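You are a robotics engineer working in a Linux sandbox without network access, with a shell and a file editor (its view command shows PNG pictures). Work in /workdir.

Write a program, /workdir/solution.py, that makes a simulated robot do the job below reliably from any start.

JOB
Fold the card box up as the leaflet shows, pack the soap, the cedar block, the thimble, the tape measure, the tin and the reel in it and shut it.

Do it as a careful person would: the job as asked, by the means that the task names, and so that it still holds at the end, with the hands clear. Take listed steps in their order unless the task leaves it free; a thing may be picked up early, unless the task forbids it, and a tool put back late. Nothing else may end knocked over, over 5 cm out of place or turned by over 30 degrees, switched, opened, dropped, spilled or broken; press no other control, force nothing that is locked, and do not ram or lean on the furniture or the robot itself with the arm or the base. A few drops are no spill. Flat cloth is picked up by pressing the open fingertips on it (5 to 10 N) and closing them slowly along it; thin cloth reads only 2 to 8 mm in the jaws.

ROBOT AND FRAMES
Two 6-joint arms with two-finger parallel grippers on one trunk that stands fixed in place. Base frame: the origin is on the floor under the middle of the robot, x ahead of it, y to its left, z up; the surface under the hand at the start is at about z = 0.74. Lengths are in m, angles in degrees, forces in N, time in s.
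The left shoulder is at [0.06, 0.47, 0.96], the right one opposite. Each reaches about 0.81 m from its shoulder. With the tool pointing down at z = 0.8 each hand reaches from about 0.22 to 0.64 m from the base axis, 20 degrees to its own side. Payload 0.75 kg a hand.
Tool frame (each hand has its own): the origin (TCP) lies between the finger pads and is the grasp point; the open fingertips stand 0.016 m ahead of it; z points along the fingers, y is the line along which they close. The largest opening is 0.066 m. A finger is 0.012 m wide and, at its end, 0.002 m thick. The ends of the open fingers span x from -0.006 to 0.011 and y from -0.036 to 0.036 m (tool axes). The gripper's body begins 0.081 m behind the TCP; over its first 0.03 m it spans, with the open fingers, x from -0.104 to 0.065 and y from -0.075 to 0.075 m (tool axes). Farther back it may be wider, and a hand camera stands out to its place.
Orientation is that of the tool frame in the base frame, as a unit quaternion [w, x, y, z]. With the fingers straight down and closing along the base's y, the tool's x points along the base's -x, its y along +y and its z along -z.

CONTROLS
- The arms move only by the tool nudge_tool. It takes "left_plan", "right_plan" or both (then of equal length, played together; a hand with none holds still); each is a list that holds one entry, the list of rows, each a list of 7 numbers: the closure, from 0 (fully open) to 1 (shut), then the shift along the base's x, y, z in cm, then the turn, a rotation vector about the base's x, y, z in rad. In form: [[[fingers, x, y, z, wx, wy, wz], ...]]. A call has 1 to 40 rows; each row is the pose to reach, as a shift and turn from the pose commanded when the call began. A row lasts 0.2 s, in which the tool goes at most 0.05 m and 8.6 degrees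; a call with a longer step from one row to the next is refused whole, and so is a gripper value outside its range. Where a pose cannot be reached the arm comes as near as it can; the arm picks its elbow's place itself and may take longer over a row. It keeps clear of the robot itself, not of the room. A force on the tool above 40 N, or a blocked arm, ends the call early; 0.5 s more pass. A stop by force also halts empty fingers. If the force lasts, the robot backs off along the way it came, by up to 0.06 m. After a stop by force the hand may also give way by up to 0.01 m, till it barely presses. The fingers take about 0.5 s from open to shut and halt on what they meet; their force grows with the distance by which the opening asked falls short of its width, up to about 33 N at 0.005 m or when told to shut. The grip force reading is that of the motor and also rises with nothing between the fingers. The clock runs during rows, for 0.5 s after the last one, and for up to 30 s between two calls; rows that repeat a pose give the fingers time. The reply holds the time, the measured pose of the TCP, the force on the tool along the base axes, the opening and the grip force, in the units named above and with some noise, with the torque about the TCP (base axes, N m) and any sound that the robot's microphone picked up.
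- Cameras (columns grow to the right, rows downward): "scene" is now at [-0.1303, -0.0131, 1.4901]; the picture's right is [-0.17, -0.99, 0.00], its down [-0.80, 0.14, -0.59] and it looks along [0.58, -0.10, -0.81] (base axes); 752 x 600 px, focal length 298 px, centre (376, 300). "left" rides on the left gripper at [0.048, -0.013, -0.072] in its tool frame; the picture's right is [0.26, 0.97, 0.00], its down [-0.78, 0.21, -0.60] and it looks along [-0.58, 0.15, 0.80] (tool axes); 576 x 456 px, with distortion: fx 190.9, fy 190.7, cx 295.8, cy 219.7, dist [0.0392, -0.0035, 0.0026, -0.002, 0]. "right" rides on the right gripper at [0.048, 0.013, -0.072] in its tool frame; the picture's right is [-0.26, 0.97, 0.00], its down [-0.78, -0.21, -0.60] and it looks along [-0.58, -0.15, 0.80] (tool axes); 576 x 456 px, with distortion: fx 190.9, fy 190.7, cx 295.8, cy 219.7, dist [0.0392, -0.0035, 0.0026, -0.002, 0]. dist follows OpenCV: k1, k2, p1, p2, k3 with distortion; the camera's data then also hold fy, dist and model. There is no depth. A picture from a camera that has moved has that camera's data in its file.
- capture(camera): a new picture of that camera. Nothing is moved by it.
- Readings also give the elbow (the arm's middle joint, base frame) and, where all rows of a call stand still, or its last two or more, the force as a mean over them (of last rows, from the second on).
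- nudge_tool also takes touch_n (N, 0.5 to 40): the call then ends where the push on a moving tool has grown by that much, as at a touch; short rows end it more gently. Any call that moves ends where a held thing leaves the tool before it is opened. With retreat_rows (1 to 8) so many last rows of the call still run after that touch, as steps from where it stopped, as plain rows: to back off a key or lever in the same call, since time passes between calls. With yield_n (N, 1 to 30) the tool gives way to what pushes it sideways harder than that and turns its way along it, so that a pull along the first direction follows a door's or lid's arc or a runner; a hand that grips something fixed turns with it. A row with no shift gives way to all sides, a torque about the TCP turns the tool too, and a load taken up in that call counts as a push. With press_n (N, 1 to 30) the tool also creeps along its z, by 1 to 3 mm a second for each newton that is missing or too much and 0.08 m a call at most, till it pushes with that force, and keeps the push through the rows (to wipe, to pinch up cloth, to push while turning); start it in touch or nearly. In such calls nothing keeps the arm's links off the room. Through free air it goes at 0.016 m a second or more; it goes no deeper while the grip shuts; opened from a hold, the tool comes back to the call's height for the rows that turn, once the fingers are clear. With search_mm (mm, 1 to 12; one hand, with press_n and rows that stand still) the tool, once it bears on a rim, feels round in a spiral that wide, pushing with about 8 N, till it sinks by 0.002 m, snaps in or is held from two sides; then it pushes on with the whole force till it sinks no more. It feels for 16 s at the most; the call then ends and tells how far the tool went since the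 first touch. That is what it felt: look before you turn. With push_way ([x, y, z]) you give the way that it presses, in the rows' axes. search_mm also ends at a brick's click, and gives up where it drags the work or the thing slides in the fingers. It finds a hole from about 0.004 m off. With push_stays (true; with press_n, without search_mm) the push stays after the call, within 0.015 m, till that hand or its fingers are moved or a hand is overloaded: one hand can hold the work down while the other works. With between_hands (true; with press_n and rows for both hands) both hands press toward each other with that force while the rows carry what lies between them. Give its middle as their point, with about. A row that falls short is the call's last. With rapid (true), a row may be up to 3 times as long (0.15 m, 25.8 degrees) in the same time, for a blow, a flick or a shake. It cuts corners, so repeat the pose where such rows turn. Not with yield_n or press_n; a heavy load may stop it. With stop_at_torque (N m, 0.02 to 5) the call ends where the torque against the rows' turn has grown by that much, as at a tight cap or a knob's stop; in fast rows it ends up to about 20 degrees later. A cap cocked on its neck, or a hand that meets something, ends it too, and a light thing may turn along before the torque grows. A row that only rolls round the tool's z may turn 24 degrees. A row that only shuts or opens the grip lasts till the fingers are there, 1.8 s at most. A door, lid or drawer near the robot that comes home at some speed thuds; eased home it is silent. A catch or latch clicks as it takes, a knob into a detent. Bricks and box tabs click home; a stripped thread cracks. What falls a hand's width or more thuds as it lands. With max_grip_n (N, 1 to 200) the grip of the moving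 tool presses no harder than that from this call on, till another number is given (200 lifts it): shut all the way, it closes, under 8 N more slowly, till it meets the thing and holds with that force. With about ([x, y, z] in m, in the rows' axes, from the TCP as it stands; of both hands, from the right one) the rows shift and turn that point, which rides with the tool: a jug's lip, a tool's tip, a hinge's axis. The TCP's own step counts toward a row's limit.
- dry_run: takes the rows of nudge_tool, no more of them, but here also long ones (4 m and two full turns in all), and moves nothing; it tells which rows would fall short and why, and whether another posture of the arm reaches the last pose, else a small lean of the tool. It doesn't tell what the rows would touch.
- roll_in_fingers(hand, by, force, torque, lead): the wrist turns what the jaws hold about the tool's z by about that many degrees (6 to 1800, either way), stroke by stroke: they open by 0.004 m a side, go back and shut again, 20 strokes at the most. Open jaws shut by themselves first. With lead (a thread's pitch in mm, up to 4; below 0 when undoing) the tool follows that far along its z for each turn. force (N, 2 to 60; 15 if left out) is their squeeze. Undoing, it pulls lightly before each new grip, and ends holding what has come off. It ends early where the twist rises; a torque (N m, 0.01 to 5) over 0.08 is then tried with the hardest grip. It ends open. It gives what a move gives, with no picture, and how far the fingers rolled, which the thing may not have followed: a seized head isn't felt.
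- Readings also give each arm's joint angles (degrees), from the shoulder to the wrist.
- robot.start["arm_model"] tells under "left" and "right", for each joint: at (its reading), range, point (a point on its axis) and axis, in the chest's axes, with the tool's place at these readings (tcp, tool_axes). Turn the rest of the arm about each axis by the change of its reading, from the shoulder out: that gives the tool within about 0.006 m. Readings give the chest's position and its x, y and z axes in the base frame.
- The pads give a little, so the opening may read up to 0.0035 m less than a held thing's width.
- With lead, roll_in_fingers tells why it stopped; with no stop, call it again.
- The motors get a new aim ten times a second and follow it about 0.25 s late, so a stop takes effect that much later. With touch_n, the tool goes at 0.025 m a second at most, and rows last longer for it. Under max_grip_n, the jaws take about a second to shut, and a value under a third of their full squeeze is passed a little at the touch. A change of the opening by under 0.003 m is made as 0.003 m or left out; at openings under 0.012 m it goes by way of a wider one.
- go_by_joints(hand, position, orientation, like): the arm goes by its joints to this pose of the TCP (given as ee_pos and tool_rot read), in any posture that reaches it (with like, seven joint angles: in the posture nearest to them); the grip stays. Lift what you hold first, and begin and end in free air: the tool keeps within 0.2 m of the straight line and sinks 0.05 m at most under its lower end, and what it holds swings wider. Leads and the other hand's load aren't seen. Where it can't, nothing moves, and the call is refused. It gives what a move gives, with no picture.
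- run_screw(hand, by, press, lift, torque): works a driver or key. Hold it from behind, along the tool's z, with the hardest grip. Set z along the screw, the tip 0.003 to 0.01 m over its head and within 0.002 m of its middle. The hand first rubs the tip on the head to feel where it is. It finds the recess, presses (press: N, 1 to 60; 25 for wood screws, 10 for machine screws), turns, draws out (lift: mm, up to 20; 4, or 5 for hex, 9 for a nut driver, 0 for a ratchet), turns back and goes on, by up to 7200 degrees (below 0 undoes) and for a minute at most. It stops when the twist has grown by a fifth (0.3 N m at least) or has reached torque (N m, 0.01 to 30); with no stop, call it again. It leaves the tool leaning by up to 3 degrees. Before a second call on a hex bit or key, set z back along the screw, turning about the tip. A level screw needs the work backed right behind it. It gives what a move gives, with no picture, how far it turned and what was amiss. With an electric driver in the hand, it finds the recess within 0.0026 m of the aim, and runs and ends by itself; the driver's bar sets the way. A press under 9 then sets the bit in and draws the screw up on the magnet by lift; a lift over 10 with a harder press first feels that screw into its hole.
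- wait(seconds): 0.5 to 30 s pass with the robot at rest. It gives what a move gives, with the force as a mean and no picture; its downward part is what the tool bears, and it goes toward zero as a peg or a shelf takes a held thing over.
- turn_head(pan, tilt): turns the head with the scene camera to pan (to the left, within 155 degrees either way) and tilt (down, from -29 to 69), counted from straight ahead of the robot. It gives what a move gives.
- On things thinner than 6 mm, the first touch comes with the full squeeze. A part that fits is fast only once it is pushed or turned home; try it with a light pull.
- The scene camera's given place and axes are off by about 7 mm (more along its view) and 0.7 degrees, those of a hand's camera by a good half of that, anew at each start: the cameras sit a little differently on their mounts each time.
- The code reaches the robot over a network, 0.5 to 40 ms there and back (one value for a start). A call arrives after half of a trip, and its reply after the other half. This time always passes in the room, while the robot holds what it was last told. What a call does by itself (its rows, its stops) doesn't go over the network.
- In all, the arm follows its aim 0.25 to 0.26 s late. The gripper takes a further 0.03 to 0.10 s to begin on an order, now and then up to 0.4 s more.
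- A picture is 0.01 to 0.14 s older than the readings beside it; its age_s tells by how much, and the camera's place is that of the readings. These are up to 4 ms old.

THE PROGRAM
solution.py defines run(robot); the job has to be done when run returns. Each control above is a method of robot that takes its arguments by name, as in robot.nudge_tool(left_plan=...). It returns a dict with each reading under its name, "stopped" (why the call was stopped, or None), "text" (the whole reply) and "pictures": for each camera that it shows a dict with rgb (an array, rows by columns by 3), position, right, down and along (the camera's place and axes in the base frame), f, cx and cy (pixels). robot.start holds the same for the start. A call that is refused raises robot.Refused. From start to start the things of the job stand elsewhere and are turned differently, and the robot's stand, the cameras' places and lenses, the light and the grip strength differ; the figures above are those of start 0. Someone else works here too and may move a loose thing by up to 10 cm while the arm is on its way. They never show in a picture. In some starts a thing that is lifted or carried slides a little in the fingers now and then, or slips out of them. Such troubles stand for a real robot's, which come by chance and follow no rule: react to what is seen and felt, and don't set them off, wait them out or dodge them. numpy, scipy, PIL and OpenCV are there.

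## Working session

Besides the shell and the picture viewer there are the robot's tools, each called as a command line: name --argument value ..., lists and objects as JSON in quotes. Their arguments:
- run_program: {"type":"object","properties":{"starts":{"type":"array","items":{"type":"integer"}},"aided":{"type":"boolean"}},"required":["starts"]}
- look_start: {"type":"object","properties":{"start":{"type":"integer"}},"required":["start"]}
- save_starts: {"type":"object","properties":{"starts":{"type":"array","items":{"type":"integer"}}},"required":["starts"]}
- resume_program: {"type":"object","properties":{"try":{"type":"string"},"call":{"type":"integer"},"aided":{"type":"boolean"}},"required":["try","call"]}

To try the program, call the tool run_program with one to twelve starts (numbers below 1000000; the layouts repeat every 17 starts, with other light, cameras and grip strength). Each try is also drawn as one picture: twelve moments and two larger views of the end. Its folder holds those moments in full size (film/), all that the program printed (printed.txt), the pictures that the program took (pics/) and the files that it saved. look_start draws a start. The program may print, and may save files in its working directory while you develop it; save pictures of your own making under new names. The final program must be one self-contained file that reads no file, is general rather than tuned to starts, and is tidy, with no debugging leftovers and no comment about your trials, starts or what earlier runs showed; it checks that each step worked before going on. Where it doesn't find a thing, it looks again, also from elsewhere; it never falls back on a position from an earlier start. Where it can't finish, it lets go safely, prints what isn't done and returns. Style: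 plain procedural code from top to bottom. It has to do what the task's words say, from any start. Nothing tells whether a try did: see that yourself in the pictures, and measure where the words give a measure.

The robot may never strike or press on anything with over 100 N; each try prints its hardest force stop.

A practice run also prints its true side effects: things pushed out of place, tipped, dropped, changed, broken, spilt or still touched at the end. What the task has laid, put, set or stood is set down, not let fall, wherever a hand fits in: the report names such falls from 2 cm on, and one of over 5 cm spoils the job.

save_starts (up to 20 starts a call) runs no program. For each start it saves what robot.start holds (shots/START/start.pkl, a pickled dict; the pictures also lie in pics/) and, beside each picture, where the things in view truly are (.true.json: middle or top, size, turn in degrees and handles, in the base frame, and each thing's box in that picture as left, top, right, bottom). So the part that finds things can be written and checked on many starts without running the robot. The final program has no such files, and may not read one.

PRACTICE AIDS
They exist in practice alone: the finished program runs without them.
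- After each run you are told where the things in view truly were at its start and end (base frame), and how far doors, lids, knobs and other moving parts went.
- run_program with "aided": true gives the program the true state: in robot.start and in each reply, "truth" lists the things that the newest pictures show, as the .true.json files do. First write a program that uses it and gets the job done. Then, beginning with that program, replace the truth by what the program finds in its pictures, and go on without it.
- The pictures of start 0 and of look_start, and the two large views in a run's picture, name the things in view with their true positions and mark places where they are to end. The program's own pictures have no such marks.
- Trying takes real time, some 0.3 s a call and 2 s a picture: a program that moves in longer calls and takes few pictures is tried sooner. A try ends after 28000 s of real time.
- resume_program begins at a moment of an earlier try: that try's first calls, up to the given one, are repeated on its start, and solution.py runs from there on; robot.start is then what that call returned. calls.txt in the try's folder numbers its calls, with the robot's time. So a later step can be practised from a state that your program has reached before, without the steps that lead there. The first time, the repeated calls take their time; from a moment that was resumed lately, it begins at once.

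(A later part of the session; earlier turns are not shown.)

run_program --starts '[7]' --aided true

```text
start 7: the program ran to its end; ended at 446 s after 298 calls; force stops 1, the hardest at 43 N; side effects: none; picture: runs/027_start7/film.png
truly, at the start (base frame, m): card box middle [0.451, 0.01, 0.741], turned -174.0 degrees; soap middle [0.57, 0.316, 0.75], turned -145.0 degrees; card box inside top [0.451, 0.009, 0.743], turned -174.0 degrees; cedar block middle [0.404, -0.362, 0.749], turned -159.0 degrees; thimble middle [0.612, -0.432, 0.751], turned -69.0 degrees; tape measure middle [0.283, -0.286, 0.748], turned -47.0 degrees; tin middle [0.456, 0.268, 0.749], turned 136.0 degrees; reel middle [0.378, 0.354, 0.752], turned -112.0 degrees; card box inner wall middle [0.434, 0.17, 0.741], turned to 0.0 degrees (shut 90.0, open 0.0); card box wall top middle [0.437, 0.143, 0.741], turned to -0.0 degrees (shut 90.0, open 0.0); card box front wall middle [0.44, 0.116, 0.741], turned to -0.0 degrees (shut 90.0, open 0.0); card box right front ear middle [0.32, 0.104, 0.741], turned to -0.0 degrees (shut 90.0, open 0.0); card box right side middle [0.331, -0.003, 0.741], turned to 0.0 degrees (shut 90.0, open 0.0); card box left front ear middle [0.559, 0.13, 0.741], turned to -0.0 degrees (shut 90.0, open 0.0); card box right back ear middle [0.343, -0.107, 0.741], turned to 0.0 degrees (shut 90.0, open 0.0); card box left side middle [0.571, 0.024, 0.741], turned to 0.0 degrees (shut 90.0, open 0.0)
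truly, at the end (base frame, m): card box middle [0.433, 0.009, 0.742], turned -176.0 degrees; soap middle [0.57, 0.316, 0.75], turned -145.0 degrees; card box inside top [0.433, 0.007, 0.743], turned -176.0 degrees; cedar block middle [0.404, -0.362, 0.749], turned -159.0 degrees; tape measure middle [0.283, -0.286, 0.748], turned -47.0 degrees; tin middle [0.456, 0.268, 0.749], turned 136.0 degrees; reel middle [0.378, 0.354, 0.752], turned -112.0 degrees; card box front wall middle [0.427, 0.115, 0.742], turned to 0.0 degrees (shut 90.0, open 0.0); card box wall top middle [0.425, 0.142, 0.742], turned to 0.0 degrees (shut 90.0, open 0.0); card box inner wall middle [0.423, 0.169, 0.742], turned to -0.0 degrees (shut 90.0, open 0.0); card box back wall middle [0.44, -0.096, 0.742], turned to 0.0 degrees (shut 90.0, open 0.0); card box right side middle [0.313, 0.002, 0.742], turned to 0.0 degrees (shut 90.0, open 0.0); card box left side middle [0.554, 0.017, 0.741], turned to -0.0 degrees (shut 90.0, open 0.0); card box right front ear middle [0.306, 0.109, 0.742], turned to 0.0 degrees (shut 90.0, open 0.0); card box left front ear middle [0.547, 0.124, 0.742], turned to 0.0 degrees (shut 90.0, open 0.0); card box right back ear middle [0.32, -0.103, 0.742], turned to 0.0 degrees (shut 90.0, open 0.0)
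truly, parts that move: card box inner wall turns from 90 (shut) to 0 (open) degrees: 0 at the start, 0 to 0 on the way, -0 at the end; card box wall top turns from 90 (shut) to 0 (open) degrees: -0 at the start, -0 to 0.1 on the way, 0 at the end; card box front wall turns from 90 (shut) to 0 (open) degrees: -0 at the start, -0 to -0 on the way, 0 at the end; card box right front ear turns from 90 (shut) to 0 (open) degrees: -0 at the start, -0 to -0 on the way, 0 at the end; card box right side turns from 90 (shut) to 0 (open) degrees: 0 at the start, 0 to 0.5 on the way, 0 at the end; card box left front ear turns from 90 (shut) to 0 (open) degrees: -0 at the start, -0 to -0 on the way, 0 at the end; card box right back ear turns from 90 (shut) to 0 (open) degrees: 0 at the start, -0.1 to 0 on the way, 0 at the end; card box left side turns from 90 (shut) to 0 (open) degrees: 0 at the start, 0 to 0.1 on the way, -0 at the end
```

```bash
cd /workdir; sed 's/ front ear/FE/g; s/ back ear/BE/g; s/ side/S/g; s/near/n/g; s/far/f/g' $(ls -d runs/* | tail -1)/log.txt
```

```text
5 start |  | 0.4510 0.0102 -173.8 0.741 0
   chose 25
   chose 25
23 slid |  | 0.3989 0.0368 -177.0 0.742 0
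   chose 40
   chose 30
36 swept l tip [-39.2 -36.2  27.7] err [13.5  3.8 -5.1] F [-2.6  1.4 -1.6] w 0.03
38 peak |  | 0.3996 0.0382 -176.8 0.741 0
43 fS |  | 0.3996 0.0383 -176.8 0.741 0
   chose 30
49 swept l tip [-41.3 -38.4  23.8] err [11.4  1.6 -9. ] F [-2.6  1.4 -1.6] w 0.03
51 peak |  | 0.3998 0.0387 -176.3 0.741 0
56 fS |  | 0.3999 0.0387 -176.4 0.741 0
   chose 30
62 swept l tip [-41.1 -38.9  25.8] err [11.6  1.1 -7. ] F [-2.5  2.6 -1.5] w 0.03
64 peak |  | 0.4000 0.0389 -176.4 0.741 0
69 fS |  | 0.4000 0.0389 -176.4 0.741 0
   chose 25
   chose 25
88 slid |  | 0.4307 0.0371 -178.2 0.742 0
   chose 40
   chose 0
104 swept l tip [ 46.7 -43.7  31.3] err [-6.  -3.7  1. ] F [ 4.8 -2.4  1.6] w 0.03
106 peak |  | 0.4311 0.0378 -178.2 0.741 0
111 nS |  | 0.4312 0.0378 -178.3 0.741 0
   chose 0
115 swept l tip [ 46.7 -41.6  31.2] err [-6.  -1.6  0.9] F [ 4.3 -2.6  1.6] w 0.03
117 peak |  | 0.4314 0.0380 -178.1 0.741 0
122 nS |  | 0.4314 0.0381 -178.1 0.741 0
   chose 0
126 swept l tip [ 46.6 -44.7  30.6] err [-6.  -4.7  0.3] F [ 4.3 -3.6  1.6] w 0.03
128 peak |  | 0.4317 0.0382 -178.3 0.741 0
133 nS |  | 0.4318 0.0383 -178.2 0.741 0
   chose 40
146  |  | 0.4313 0.0372 -178.3 0.741 0
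   chose 0
153 ear r tip [128.7  54.1  30.4] err [ 1.7 -0.7 -2.1] F [1.  3.2 0.5] w 0.0
155 peak |  | 0.4317 0.0370 -178.2 0.741 0
160 n |  | 0.4318 0.0370 -178.1 0.741 0
   chose 32
167 ear r tip [-121.4   52.9   27.5] err [ 5.5 -1.9 -5. ] F [3.6 3.  0.7] w 0.0
169 peak |  | 0.4322 0.0368 -177.9 0.741 0
174 f |  | 0.4323 0.0367 -177.9 0.741 0
   chose 40
184  |  | 0.4319 0.0370 -177.7 0.741 0
   chose 0
STOP 187 stopped in row 1 (left hand): the force on the tool passed its limit at 43 N (the readings are from after the stop); the commanded pose is now the measured one
   ! 187 stopped in row 1 (left hand): the force on the tool passed its limit at 43 N (the readings are from after the stop); the commanded pose is now the measured one
188 ear l tip [127.  -50.3  37.1] err [0.  4.5 4.6] F [ 1.3 -0.9  1.8] w 0.0
190 peak |  | 0.4331 0.0368 -177.8 0.741 0
195 n |  | 0.4331 0.0368 -177.8 0.741 0
   chose 16
202 ear l tip [-120.8  -51.7   27.8] err [ 6.2  3.1 -4.7] F [ 3.9 -2.9  1.5] w 0.0
204 peak |  | 0.4368 0.0353 -178.0 0.741 0
209 f |  | 0.4368 0.0353 -178.0 0.741 0
   chose 0
214 swept l tip [  3.4 -76.9  98.4] err [3.4 6.1 3.3] F [ 2.8 -2.8 -0.3] w 0.03
216 peak |  | 0.4353 0.0272 -177.5 0.742 0
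221 front |  | 0.4354 0.0272 -177.5 0.742 0
   chose 0
229 swept l tip [  7.  -73.   97.7] err [ 7.  10.1  2.6] F [ 2.3 -2.6  0.9] w 0.03
231 peak |  | 0.4349 0.0188 -177.1 0.742 0
236 front |  | 0.4349 0.0189 -177.1 0.742 0
   chose 0
243 swept l tip [  4.7 -76.7  97.3] err [4.7 6.3 2.2] F [ 2.1 -3.   0.3] w 0.03
245 peak |  | 0.4331 0.0092 -176.5 0.742 0
250 front |  | 0.4331 0.0092 -176.5 0.742 0
253  l tip [  4.5 -90.5  79.7] err [4.5 5.3 2.5] F [ 1.4 -1.8  0.1] w 0.02
256 roll |  | 0.4331 0.0092 -176.5 0.742 0
257  l tip [ 11.2 -61.9  73.6] err [11.2 11.2  2.1] F [ 1.8 -1.9 -0.6] w 0.0303
260 roll |  | 0.4331 0.0092 -176.5 0.742 0
261  l tip [  8.6 -58.4  43.3] err [ 8.6  2.9 -6. ] F [ 1.3 -1.5  1.5] w 0.0448
264 roll |  | 0.4331 0.0092 -176.5 0.742 0
265  l tip [ 13.7 -56.3  36.7] err [13.7  9.1 -5.7] F [ 0.5 -1.5 -0.2] w 0.0448
268 roll |  | 0.4331 0.0092 -176.5 0.742 0
269  l tip [  9.7 -56.4  34.2] err [ 9.7  7.8 -2.7] F [ 1.8 -4.7  0.2] w 0.0418
272 roll |  | 0.4331 0.0092 -176.5 0.742 0
   ! 273 left hand out of reach, approached as f as the arm can: row 4 (row 4: the arm would meet the other arm; short by 0.003 m and 6.0 degrees)
273  l tip [ 13.1 -51.6  28.4] err [13.1 13.4  0.4] F [ 2.5 -3.8 -0.1] w 0.0355
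276 roll |  | 0.4331 0.0092 -176.5 0.742 0
   ! 277 left hand out of reach, approached as f as the arm can: row 1 (row 1: the arm would meet the other arm; short by 0.006 m and 3.0 degrees)
277  l tip [ 13.  -51.2  28.4] err [13.  17.8  7.1] F [ 2.2 -2.6  0.2] w 0.0278
280 roll |  | 0.4331 0.0092 -176.5 0.742 0
   ! 281 left hand out of reach, approached as f as the arm can: row 1 (row 1: the arm would meet the other arm; short by 0.004 m and 2.0 degrees)
281  l tip [ 13.  -51.1  28.3] err [13.  22.9  9.1] F [ 1.8 -2.1  0.8] w 0.0178
284 roll |  | 0.4331 0.0092 -176.5 0.742 0
285  l tip [ 12.  -57.7  24.2] err [12.  21.3  4.5] F [-2.6  2.3 -1.7] w 0.0074
288 roll |  | 0.4331 0.0092 -176.5 0.742 0
289  l tip [ 11.2 -58.   24.7] err [11.2 21.   5. ] F [-2.3  2.9 -1.1] w 0.0
292 squeezed |  | 0.4331 0.0092 -176.5 0.742 0
STOP 295 stopped in row 5 (left hand): the arm was blocked (hand on the other arm); the commanded pose is now the measured one
   ! 295 stopped in row 5 (left hand): the arm was blocked (hand on the other arm); the commanded pose is now the measured one
298 done |  | 0.4331 0.0092 -176.5 0.742 0
```

```bash
cd /workdir; ls dev; wc -l dev/*.py; cat dev/ctl.py
```

```text
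cal1.py
cal2.py
ctl.py
e1.py
e2.py
e3.py
e4.py
e5.py
e6.py
e7.py
e8.py
e9.py
fing.py
fing2.py
fold.py
kin.py
kinlib.py
leaf.png
lib0.py
lookt.py
m1.py
m2.py
mean.npy
mk.sh
model.py
rect.py
sag.py
sheet.py
sheet0.png
sheet1.png
top.py
v.png
   68 dev/cal1.py
   21 dev/cal2.py
  140 dev/ctl.py
   16 dev/e1.py
   18 dev/e2.py
   20 dev/e3.py
   25 dev/e4.py
   23 dev/e5.py
   15 dev/e6.py
   25 dev/e7.py
   32 dev/e8.py
   46 dev/e9.py
   21 dev/fing.py
   44 dev/fing2.py
   93 dev/fold.py
   13 dev/kin.py
   18 dev/kinlib.py
   66 dev/lib0.py
   24 dev/lookt.py
    7 dev/m1.py
   27 dev/m2.py
   14 dev/model.py
   36 dev/rect.py
   23 dev/sag.py
   17 dev/sheet.py
   13 dev/top.py
  865 total
import numpy as np, pickle, cv2
from scipy.spatial.transform import Rotation as Rot
np.set_printoptions(precision=4,suppress=True,linewidth=170)
S={}
LOG=[]
SIDE={'left':1,'right':-1}
LIMITS=np.radians([[-175,175],[-104,70],[2,178],[-175,175],[-105,126],[-175,175]])
FRICTION=np.radians([.30,.62,.47,.19,.14,.26])
STIFF=np.array([80,290,245,28,70,15.])
TIP=np.array([0.003,0,0.016])
TABLE=0.74
def unit(v): v=np.asarray(v,float); return v/np.linalg.norm(v)
def rot(v): return cv2.Rodrigues(np.asarray(v,float))[0]
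def rvec(R): return Rot.from_matrix(R).as_rotvec()
def Rz(a): c,s=np.cos(a),np.sin(a); return np.array([[c,-s,0],[s,c,0],[0,0,1]])
def Ry(a): c,s=np.cos(a),np.sin(a); return np.array([[c,0,s],[0,1,0],[-s,0,c]])
def Rx(a): c,s=np.cos(a),np.sin(a); return np.array([[1,0,0],[0,c,-s],[0,s,c]])
def quat(R):
    x,y,z,w=Rot.from_matrix(R).as_quat(); return [w,x,y,z]
def mat(q): return Rot.from_quat([q[1],q[2],q[3],q[0]]).as_matrix()
def frame(z,x):
    z=unit(z); x=np.asarray(x,float); x=unit(x-z*(x@z)); return np.c_[x,np.cross(z,x),z]
def chain(h,q):
    s=SIDE[h]; R0=Rz(-s*q[0]); R1=R0@Ry(q[1]); R2=R1@Ry(q[2]); R3=R2@Rz(-s*q[3]); R=R3@Ry(q[4])@Rz(-s*q[5])
    sh=np.array([0.06,0.47*s,0.96]); el=sh+R1@[0.05955,0,0.3]; wr=el+0.3*R2[:,2]
    return wr+0.1998*R[:,2],R,np.array([sh,sh,el,wr,wr,wr]),np.array([[0,0,-s],R0[:,1],R0[:,1],-s*R2[:,2],R3[:,1],-s*R[:,2]])
def fk(h,q): return chain(h,q)[:2]
def ik(h,p,R):
    s=SIDE[h]; w=np.array(p)-0.1998*R[:,2]-[0.06,0.47*s,0.96]; a=np.hypot(0.05955,0.3); d=np.linalg.norm(w)
    if d>a+0.3: return None
    q0=-s*np.arctan2(w[1],w[0]); lean=np.arctan2(0.05955,0.3)
    q1=np.arctan2(np.hypot(w[0],w[1]),w[2])-np.arccos((a*a+d*d-0.09)/(2*a*d))-lean
    q2=np.arccos((d*d-a*a-0.09)/(0.6*a))+lean
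    M=(Rz(-s*q0)@Ry(q1+q2)).T@R
    return np.array([q0,q1,q2,-s*np.arctan2(M[1,2],M[0,2]),np.arccos(np.clip(M[2,2],-1,1)),-s*np.arctan2(M[2,1],-M[2,0])])
def sag(h,q):
    p,R,pts,ax=chain(h,q); t=ax@np.cross(R[:,2],[0,0,-1.]); ua,fa=np.sin(q[1]+.196),np.sin(q[1]+q[2])
    return np.radians([0,.88*ua+.62*fa+.17*t[1],.6*fa+.1*t[2],.48*t[3],.28*t[4],0])
def log(*a):
    S['f'].write(' '.join(str(x) for x in a)+'\n'); S['f'].flush()
def call(name,**k):
    r=getattr(S['robot'],name)(**k); S['n']+=1
    if 'clock' in r and 'left_ee_pos' in r: S['r']=r
    for t in r.get('truth',[]): S['T'][t['name']]=t
    if r.get('stopped'): log('STOP',S['n'],r['stopped'])
    for l in r['text'].split('\n'):
        if l.split(':')[0].split('_')[0] not in('clock','left','right','chest position','chest axes','head pan, tilt','taken','truth','stops so far','stops') and 'allow a turn' not in l and 'stops so far' not in l: log('   !',S['n'],l[:250])
    return r
def read(h,r=None): r=r or S['r']; return np.array(r[h+'_ee_pos']),mat(r[h+'_tool_rot'])
def joints(h,r=None):
    q=ik(h,*read(h,r)); a=np.radians(np.delete((r or S['r'])[h+'_joint angles'],2))
    return a if q is None or np.abs(q-a).max()>.01 else q
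def force(h): return np.array(S['r'][h+'_force'])
def here(h):
    p,R=fk(h,joints(h)+S['dq'][h]); return p+R@TIP,R
def wanted(h,p,R):
    q=ik(h,p-R@TIP,R)
    if q is None: raise ValueError(f'out of reach {h} {p} {R[:,2]}')
    return q-S['dq'][h]
def command(h,q,f):
    p,R,pts,ax=chain(h,q)
    c=q-sag(h,q)+FRICTION*S['way'][h]+S['bias'][h]+np.cross(ax,p+R@TIP-pts)@f/STIFF
    if np.any(c<LIMITS[:,0]+.02) or np.any(c>LIMITS[:,1]-.02): raise ValueError(f'joint limit {h} {np.degrees(c)}')
    return c
def begin(robot):
    S.update(robot=robot,r=robot.start,f=open('log.txt','w'),n=0,T={t['name']:t for t in robot.start.get('truth',[])})
    for k in('cmd','aim','way','bias','dq','q'): S[k]={h:np.zeros(6) for h in SIDE}
def jump(h,p,R,g=None):
    q=wanted(h,p,R); S['way'][h]=np.zeros(6); S['bias'][h]=np.zeros(6); c=command(h,q,np.zeros(3)); pc,Rc=fk(h,c)
    call('go_by_joints',hand=h,position=list(map(float,pc)),orientation=quat(Rc),like=list(map(float,np.degrees(np.insert(c,2,0)))))
    S['cmd'][h]=c; S['q'][h]=q; S['aim'][h]=(np.array(p,float),R,round(1-S['r'][h+'_grip_width']/.066,2) if g is None else g,np.zeros(3))
def send(rows,**k):
    """rows: hand -> list of (joint command, grip)"""
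    N=len(next(iter(rows.values())))
    for a in range(0,N,40):
        kw={}
        for h in rows:
            p0,R0=fk(h,S['cmd'][h]); plan=[]
            for c,g in rows[h][a:a+40]:
                p,R=fk(h,c); plan.append([float(g),*map(float,100*(p-p0)),*map(float,rvec(R@R0.T))])
            kw[h+'_plan']=[plan]; S['cmd'][h]=c
        r=call('nudge_tool',**kw,**k)
        if r['stopped']:
            for h in rows:
                if h in r['stopped'] or 'hand' not in r['stopped']:
                    S['cmd'][h]=joints(h); S['q'][h]=joints(h); S['way'][h]=np.zeros(6); S['aim'][h]=here(h)+(S['aim'][h][2],np.zeros(3))
            break
    return r
def move(paths,step=0.02,turn=6,hold=0,**k):
    """paths: hand -> list of (tip, R, grip, force); None keeps a value"""
    rows={h:[] for h in paths}
    for i in range(max(len(v) for v in paths.values())):
        cur=dict(S['aim']); nxt={}
        for h in paths:
            w=tuple(paths[h][min(i,len(paths[h])-1)])+(None,)*3
            nxt[h]=tuple(cur[h][j] if w[j] is None else np.array(w[j],float) for j in range(4))
        n=max(1,*[int(np.ceil(max(np.linalg.norm(nxt[h][0]-cur[h][0])/step,np.degrees(np.linalg.norm(rvec(nxt[h][1]@cur[h][1].T)))/turn,np.linalg.norm(nxt[h][3]-cur[h][3])/4)-1e-6)) for h in paths])
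        for h in paths:
            w=rvec(nxt[h][1]@cur[h][1].T)
            for t in np.arange(1,n+1)/n:
                q=wanted(h,cur[h][0]+t*(nxt[h][0]-cur[h][0]),rot(t*w)@cur[h][1])
                S['way'][h]=np.clip(S['way'][h]+(q-S['q'][h])/0.002,-1,1); S['q'][h]=q
                rows[h].append((command(h,q,cur[h][3]+t*(nxt[h][3]-cur[h][3])),cur[h][2]+t*(nxt[h][2]-cur[h][2])))
            S['aim'][h]=nxt[h]
    for h in paths: rows[h]+=[rows[h][-1]]*hold
    return send(rows,**k)
def go(h,p=None,R=None,g=None,f=None,**k): return move({h:[(p,R,g,f)]},**k)
def rel(h,d,**k): return go(h,S['aim'][h][0]+d,**k)
def settle(*hs,tol=0.0015,tries=4):
    for _ in range(tries):
        rows={}
        for h in hs:
            if np.linalg.norm(here(h)[0]-S['aim'][h][0])<tol: continue
            e=S['q'][h]-joints(h); act=np.abs(e)>np.radians([.08,.08,.1,.3,.25,.6])
            flip=act&(e*S['way'][h]<0.5*np.abs(e))
            S['way'][h]=np.where(flip,np.sign(e),S['way'][h]); S['bias'][h]=np.clip(S['bias'][h]+np.where(act&~flip,e,0),-FRICTION,FRICTION)
            rows[h]=[(command(h,S['q'][h],S['aim'][h][3]),S['aim'][h][2])]
        if not rows: break
        send(rows)
    for h in hs: S['bias'][h]=S['bias'][h]*0.5
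def snap(cam,tag=''):
    r=call('capture',camera=cam); p=r['pictures'][cam]
    LOG.append(dict(cam=cam,tag=tag,n=S['n'],pic=p,r={k:v for k,v in S['r'].items() if k not in('pictures','text','truth')},truth=r.get('truth')))
    return p
def status(h,tag=''):
    p,R=here(h); c,C=S['aim'][h][:2]; B=S.get('box',(np.zeros(3),np.eye(3)))
    log(S['n'],tag,h[0],'tip',np.round(1000*B[1].T@(p-B[0]),1),'err',np.round(1000*B[1].T@(p-c),1),'F',np.round(B[1].T@force(h),1),'w',S['r'][h+'_grip_width'])
def angles(tag='',cams=('scene',)):
    A={}
    for c in cams:
        snap(c,tag); A.update({t['name']:t for t in LOG[-1]['truth']})
    b=A.get('card box',{})
    log(S['n'],tag,'|','; '.join('%s %.0f'%(''.join(w[0] if w in('left','right') else w for w in n[9:].split()),t['now']) for n,t in sorted(A.items()) if 'now' in t and 'card' in n and abs(t['now'])>.5),'|',b.get('centre'),b.get('yaw'),b.get('tilt'))
def truebox():
    b=S['T']['card box']; S['box']=(np.array([*b['centre'][:2],TABLE]),Rz(np.radians(b['yaw'])))
def W(*p): return S['box'][0]+S['box'][1]@np.array(p,float)
def V(*v): return S['box'][1]@np.array(v,float)
def end():
    pickle.dump(LOG,open('log.pkl','wb'))
DQ7={'left':np.radians([0.49,0.27,-0.09,-0.63,-0.77,0.17]),'right':np.radians([-0.91,-0.32,0.41,2.54,-0.38,1.16])}
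```

```bash
cd /workdir; cat dev/model.py dev/lookt.py dev/fold.py dev/m1.py dev/m2.py
```

```text
CARD=0.003
# name: parent, point on the crease, direction in which the flat panel leaves it
CREASES={'front':('floor',(0,-.0815),(0,-1)),'top':('front',(0,-.1295),(0,-1)),'inner':('top',(0,-.1365),(0,-1)),
 'back':('floor',(0,.0815),(0,1)),'lid':('back',(0,.1297),(0,1)),'flap':('lid',(0,.2828),(0,1))}
for n,s in(('near',1),('far',-1)):
    CREASES[n+' side']=('floor',(s*.0965,0),(s,0)); CREASES[n+' wing']=('lid',(s*.0917,.205),(s,0))
    CREASES[n+' front ear']=(n+' side',(s*.12125,-.0785),(0,-1)); CREASES[n+' back ear']=(n+' side',(s*.12125,.0785),(0,1))
def panel(name,A):
    """rotation and shift that take flat coordinates of a panel into the box frame"""
    if name=='floor': return np.eye(3),np.zeros(3)
    parent,p,u=CREASES[name]; R,t=panel(parent,A); p=np.array([*p,CARD/2]); Q=rot(np.radians(A[name])*np.array([u[1],-u[0],0.]))
    return R@Q,t+R@(p-Q@p)
def on(name,p,**k):
    R,t=panel(name,{**S['A'],**k}); return R@np.array(p,float)+t
from scipy.optimize import least_squares
TN={'front':'front wall','top':'wall top','inner':'inner wall','back':'back wall','lid':'lid','flap':'lid flap'}
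def tname(n):
    if n in TN: return TN[n]
    near='right' if S['F']=='left' else 'left'; far='left' if near=='right' else 'right'
    return n.replace('near',near).replace('far',far).replace('wing','lid wing')
def setbox(x,y,yaw):
    v=np.array([-np.sin(yaw),np.cos(yaw),0]); u=np.array([np.cos(yaw),np.sin(yaw),0])*(1 if S['F']=='left' else -1)
    S['box']=(np.array([x,y,TABLE]),np.c_[u,v,[0,0,1]]); S['pose']=np.array([x,y,yaw])
def look(tag='',cams=('scene','left','right')):
    T={}
    for c in cams:
        snap(c,tag); T.update({t['name']:t for t in LOG[-1]['truth']})
    b=S['T']['card box']
    if 'F' not in S:
        S['F'],S['B']=('left','right') if abs(b['yaw'])>90 else('right','left'); S['A']={n:0. for n in CREASES}
    seen=[n for n in CREASES if 'card box '+tname(n) in T]
    for n in T:
        if 'card box ' in n and n[9:] not in [tname(m) for m in CREASES]+['inside']: log('UNKNOWN',n)
    for n in seen: S['A'][n]=T['card box '+tname(n)]['now']
    def res(x):
        setbox(*x); return np.concatenate([(W(0,0,0)[:2]-b['centre'][:2])*2,[.03*(x[2]-np.radians(b['yaw']))]]+[(W(*on(n,[*CREASES[n][1],.0015]))-T['card box '+tname(n)]['pivot'])[:2] for n in seen])
    r=least_squares(res,[*b['centre'][:2],np.radians(b['yaw'])],loss='cauchy',f_scale=.001); setbox(*r.x)
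    log(S['n'],tag,'|','; '.join('%s %.0f%s'%(n,a,'' if n in seen else '?') for n,a in S['A'].items() if abs(a)>.7),'| %.4f %.4f %.1f'%(*r.x[:2],np.degrees(r.x[2])),b['centre'][2],b['tilt'])
UP=np.array([0,0,1.]); X=np.array([1.,0,0]); Y=np.array([0,1.,0]); NONE=np.zeros(3)
BODY=np.array([[x,y,z] for x in(-.104,.065) for y in(-.075,.075) for z in(-.097,-.127)])
def cs(a): a=np.radians(a); return np.cos(a),np.sin(a)
def closure(w): return float(np.clip(1-w/.066,0,1))
def grip(p,z,across,w,cam,f=NONE,finger=1):
    """box-frame pose: the fingertip at p, the other one w further along across"""
    z=unit(z); j=unit(across-z*(across@z)); x=np.cross(j,z); x=x*np.sign(x@cam)
    return W(*(p+finger*j*w/2)),frame(V(*z),V(*x)),closure(w),V(*f)
def reaches(h,poses):
    for p,R,*_ in poses:
        q=ik(h,p-R@TIP,R); b=p+BODY@R.T
        if q is None or np.any(q<LIMITS[:,0]+.09) or np.any(q>LIMITS[:,1]-.09) or q[4]<.25: return False
        if np.any((b[:,0]<.195)&(b[:,2]<.85)) or b[:,2].min()<TABLE+.004: return False
    return True
def choose(h,options,poses):
    for o in options:
        P=poses(o)
        if reaches(h,P+[(P[0][0]+.05*UP,P[0][1])]): log('   chose',o); return P
    raise ValueError('no way to reach')
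def arrive(h,pose,rise=.05,gap=.006):
    p,R,g=pose[:3]
    if here(h)[0][2]<p[2]+rise: leave(h,p[2]+rise-here(h)[0][2])
    jump(h,p+rise*UP,R); move({h:[(p+rise*UP,R,g),(p+gap*UP,)]}); settle(h)
def leave(h,rise=.08):
    move({h:[(S['aim'][h][0]+.008*UP,None,None,NONE),(S['aim'][h][0]+rise*UP,)]})
def park(h):
    leave(h,max(.01,TABLE+.13-here(h)[0][2])); jump(h,np.array([.36,.27*SIDE[h],.97]),frame([0,-.35*SIDE[h],-1],[-.2,SIDE[h],0]))
def hold(h,x,y,press=18,tilts=(40,30,50,20),w=.04):
    a=Y*(1 if h==S['F'] else -1)
    pose,=choose(h,tilts,lambda t:[grip(np.array([x,y,CARD+.005*cs(t)[1]]),a*cs(t)[1]-UP*cs(t)[0],X,w,-a,-press*UP,0)])
    arrive(h,pose,.09); move({h:[pose]},step=.003); S['press']=press
def both(h,path,**k):
    other='left' if h=='right' else 'right'
    return move({h:path,other:[(None,None,None,-S['press']*UP-.7*p[3]*[1,1,0]) for p in path]},**k)
def sweep(h,crease,out,length,peak,lean,cam,ramp=12,moment=.2,shove=7,dwell=14):
    def poses(tilt):
        ct,st=cs(tilt)
        def pose(t,r,f):
            c,s=cs(np.interp(t,[0,40,90],[-ramp,-ramp,0])); p=crease+r*(out*cs(t)[0]+UP*cs(t)[1])+UP*(.005*st-.001)
            return grip(p,(out*s-UP*c)*ct+lean*st,-out*c-UP*s,.03,cam,f)
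        def push(t):
            return np.interp(t,[0,15,45],[.2,.6,1])*(UP*cs(t)[0]-out*cs(t)[1])*moment/length-np.interp(t,[0,25,60],[shove,shove-2,0])*out
        arc=[pose(t,length-np.interp(t,[0,15,50],[0,0,.007]),push(t)) for t in np.linspace(0,peak,1+int(peak/4))]
        return [pose(0,length+.006,-2.5*UP),pose(0,length,-2.5*UP-3*out),pose(0,length,-4*UP-shove*out)]+arc+[pose(peak-20,length-.007,push(peak)/3),pose(peak*.5,length-.004,NONE)]
    P=choose(h,range(0,50,5),poses)
    arrive(h,P[0]); both(h,P[:3],step=.003); both(h,P[3:-2]); status(h,'swept')
    if dwell: call('wait',seconds=dwell)
    look('peak',(h,)); both(h,P[-2:]); leave(h,.06)
def ear(h,name,peak=140):
    _,(x,y),(_,v)=CREASES[name]; s=np.sign(x); toward=unit([1,1,0]*(S['box'][1].T@(W(s*.09,y,0)-[.06,.47*SIDE[h],0])))
    def poses(tilt):
        def pose(t,f):
            R,p=panel(name,{**S['A'],name:t})
            return grip(R@[s*.127,y+v*.038,-.007]+p,toward*cs(tilt)[1]-UP*cs(tilt)[0],X,0,Y*v,R[:,2]*f)
        t0=S['A'][name]
        return [pose(t0-15,0)]+[pose(t,1.5) for t in np.linspace(t0,peak,12)]+[pose(t,0) for t in np.linspace(peak-15,peak-60,4)]
    P=choose(h,range(0,60,8),poses)
    arrive(h,P[0]); move({h:P[:-4]}); status(h,'ear'); call('wait',seconds=12); look('peak',(h,)); move({h:P[-4:]}); leave(h,.05)
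def slide(x,y,yaw):
    F,B=S['F'],S['B']; hold(F,0,-.11,7,(25,15,35,45)); hold(B,0,.17,7,(25,15,35,45)); p0=S['pose'].copy(); d=np.array([x,y,yaw])-p0; d[2]=(d[2]+np.pi)%(2*np.pi)-np.pi
    path={h:[(np.array([*(p0+t*d)[:2],0])+Rz(t*d[2])@(S['aim'][h][0]-[*p0[:2],0]),) for t in np.linspace(.1,1,10)] for h in SIDE}
    for h in SIDE: path[h]=[(p[0],None,None,-7*UP+2*unit(path[h][-1][0]-path[h][0][0])) for p in path[h]]
    move(path,step=.008); leave(F); leave(B)
def sides():
    F,B=S['F'],S['B']
    for name,s,x in(('far side',-1,.39),('near side',1,.44)):
        slide(x,.04,np.pi); look('slid'); hold(B,0,.02)
        for _ in range(3):
            if S['A'][name]>70: break
            sweep(F,np.array([s*.0965,-.04,.0015]),s*X,.0485,134,Y,-Y); look(name)
        leave(B)
def ears():
    F,B=S['F'],S['B']
    park(B); hold(F,0,-.04); look()
    for n in('near','far'): ear(B,n+' back ear'); look(n)
    park(F); hold(B,0,.02); look()
    for n in('near','far'): ear(F,n+' front ear'); look(n)
def front():
    F,B=S['F'],S['B']
    for _ in range(3):
        if S['A']['front']>20: break
        sweep(F,np.array([0,-.0815,.0015]),-Y,.102,80,X,X,ramp=20,shove=5,moment=.25,dwell=5); look('front')
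    def pose(y,z,e,w,fy,fz):
        c,s=cs(e); return grip(np.array([0,y,z]),Y*c-UP*s,-Y*s-UP*c,w,X,Y*fy+UP*fz)
    P=[pose(-.0815-.083*cs(t)[0],.0015+.083*cs(t)[1],45,.02,3*cs(t)[1]*(t>30),3*cs(t)[0]*(t>30)) for t in np.linspace(15,85,8)]
    Q=[pose(-.078-.036*cs(t)[0],.05+.036*cs(t)[1],45,np.interp(t,[90,150],[.02,.045]),6*cs(t)[1]+1,6*cs(t)[0]) for t in np.linspace(90,155,6)]
    def die(e,w,z,fy,fz): return pose(-.083+w*cs(e)[1],z+w*cs(e)[0],e,w,fy,fz)
    D=[die(55,.043,.03,6,-6),die(70,.04,.03,6,-6),die(90,.036,.028,6,-5),die(93,.028,.022,6,-4),die(95,.018,.02,6,-3),die(95,.008,.02,6,-3)]
    p=P[0]; arrive(F,(p[0]-V(0,.02,0),)+p[1:]); 
    for seg in [P,Q[:3],Q[3:]]+[[d] for d in D]:
        both(F,seg); status(F); look('roll')
    go(F,g=1,max_grip_n=25,hold=5); status(F); look('squeezed'); call('wait',seconds=10)
    both(F,[die(90,.03,.02,0,0)]); leave(F); look('done')
def run(robot):
    begin(robot); S['dq']=DQ7
    try:
        for h in SIDE: jump(h,*here(h))
        look('start'); sides(); ears(); front()
    except ValueError as e: log('ERR',e)
    end()
def trial(h,other,s,y,tilt,ramp,shove,down,top=12):
    out=s*X; crease=np.array([s*.0965,y,.0015]); w=.03; ct,st=cs(tilt); c,sn=cs(-ramp); name='near side' if s>0 else 'far side'
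    def pose(t,r,f):
        p=crease+r*(out*cs(t)[0]+UP*cs(t)[1]); p[2]+=-.0015+.005*st+.0025*abs(sn)
        return grip(p,(out*sn-UP*c)*ct+Y*st,-out*c-UP*sn,w,-Y,f)
    if not reaches(h,[pose(0,.056,NONE),pose(0,.056,NONE)]): log('no reach',s,tilt,ramp); return
    arrive(h,pose(0,.054,NONE),.025); move({h:[pose(0,.054,-2*UP)]},step=.003)
    f0=S['aim'][other][3]
    move({h:[pose(0,.048,-2*UP-3*out),pose(0,.048,-down*UP-shove*out)],other:[(None,None,None,f0+V(*(.7*shove*out)))]},step=.003); res=[]
    def rec():
        snap(h); q=S['box'][1].T@(here(h)[0]-S['aim'][h][0]); p=S['box'][1].T@(here(h)[0]-S['box'][0])
        res.append('%.1f/%.1f'%(1000*p[2]-z0,48.5*np.sin(np.radians(S['T']['card box '+tname(name)]['now']))))
    z0=1000*(here(h)[0][2]-TABLE); F0=S['box'][1].T@force(h); e0=S['box'][1].T@(here(h)[0]-S['aim'][h][0])
    for t in(0,top/3,top*2/3,top):
        move({h:[pose(t,.048,(1+t/6)*UP-shove*out)]}); rec()
    call('wait',seconds=2); rec()
    log(s,'tilt',tilt,'ramp',ramp,'shove',shove,'down',down,'|',*res,'|',np.round(F0,1),np.round(1000*e0,1))
    move({h:[pose(top,.058,NONE)],other:[(None,None,None,f0)]}); leave(h,.02); look('',(h,))
def run(robot):
    begin(robot); S['dq']=DQ7
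    try:
        for h in SIDE: jump(h,*here(h))
        look('start'); F,B='left','right'; slide(.44,.045,np.pi); look(); hold(B,0,.01)
        for v in((0,0,7,4),(0,12,7,4),(0,12,11,4),(0,12,7,12),(20,12,7,4),(20,12,11,4),(35,12,7,4),(35,12,11,12)): trial(F,B,1,-.03,*v)
        for v in((25,0,7,4),(35,12,7,4),(35,12,11,4),(45,20,7,4),(45,20,11,12)): trial(F,B,-1,-.05,*v)
    except ValueError as e: log('ERR',e)
    end()
```

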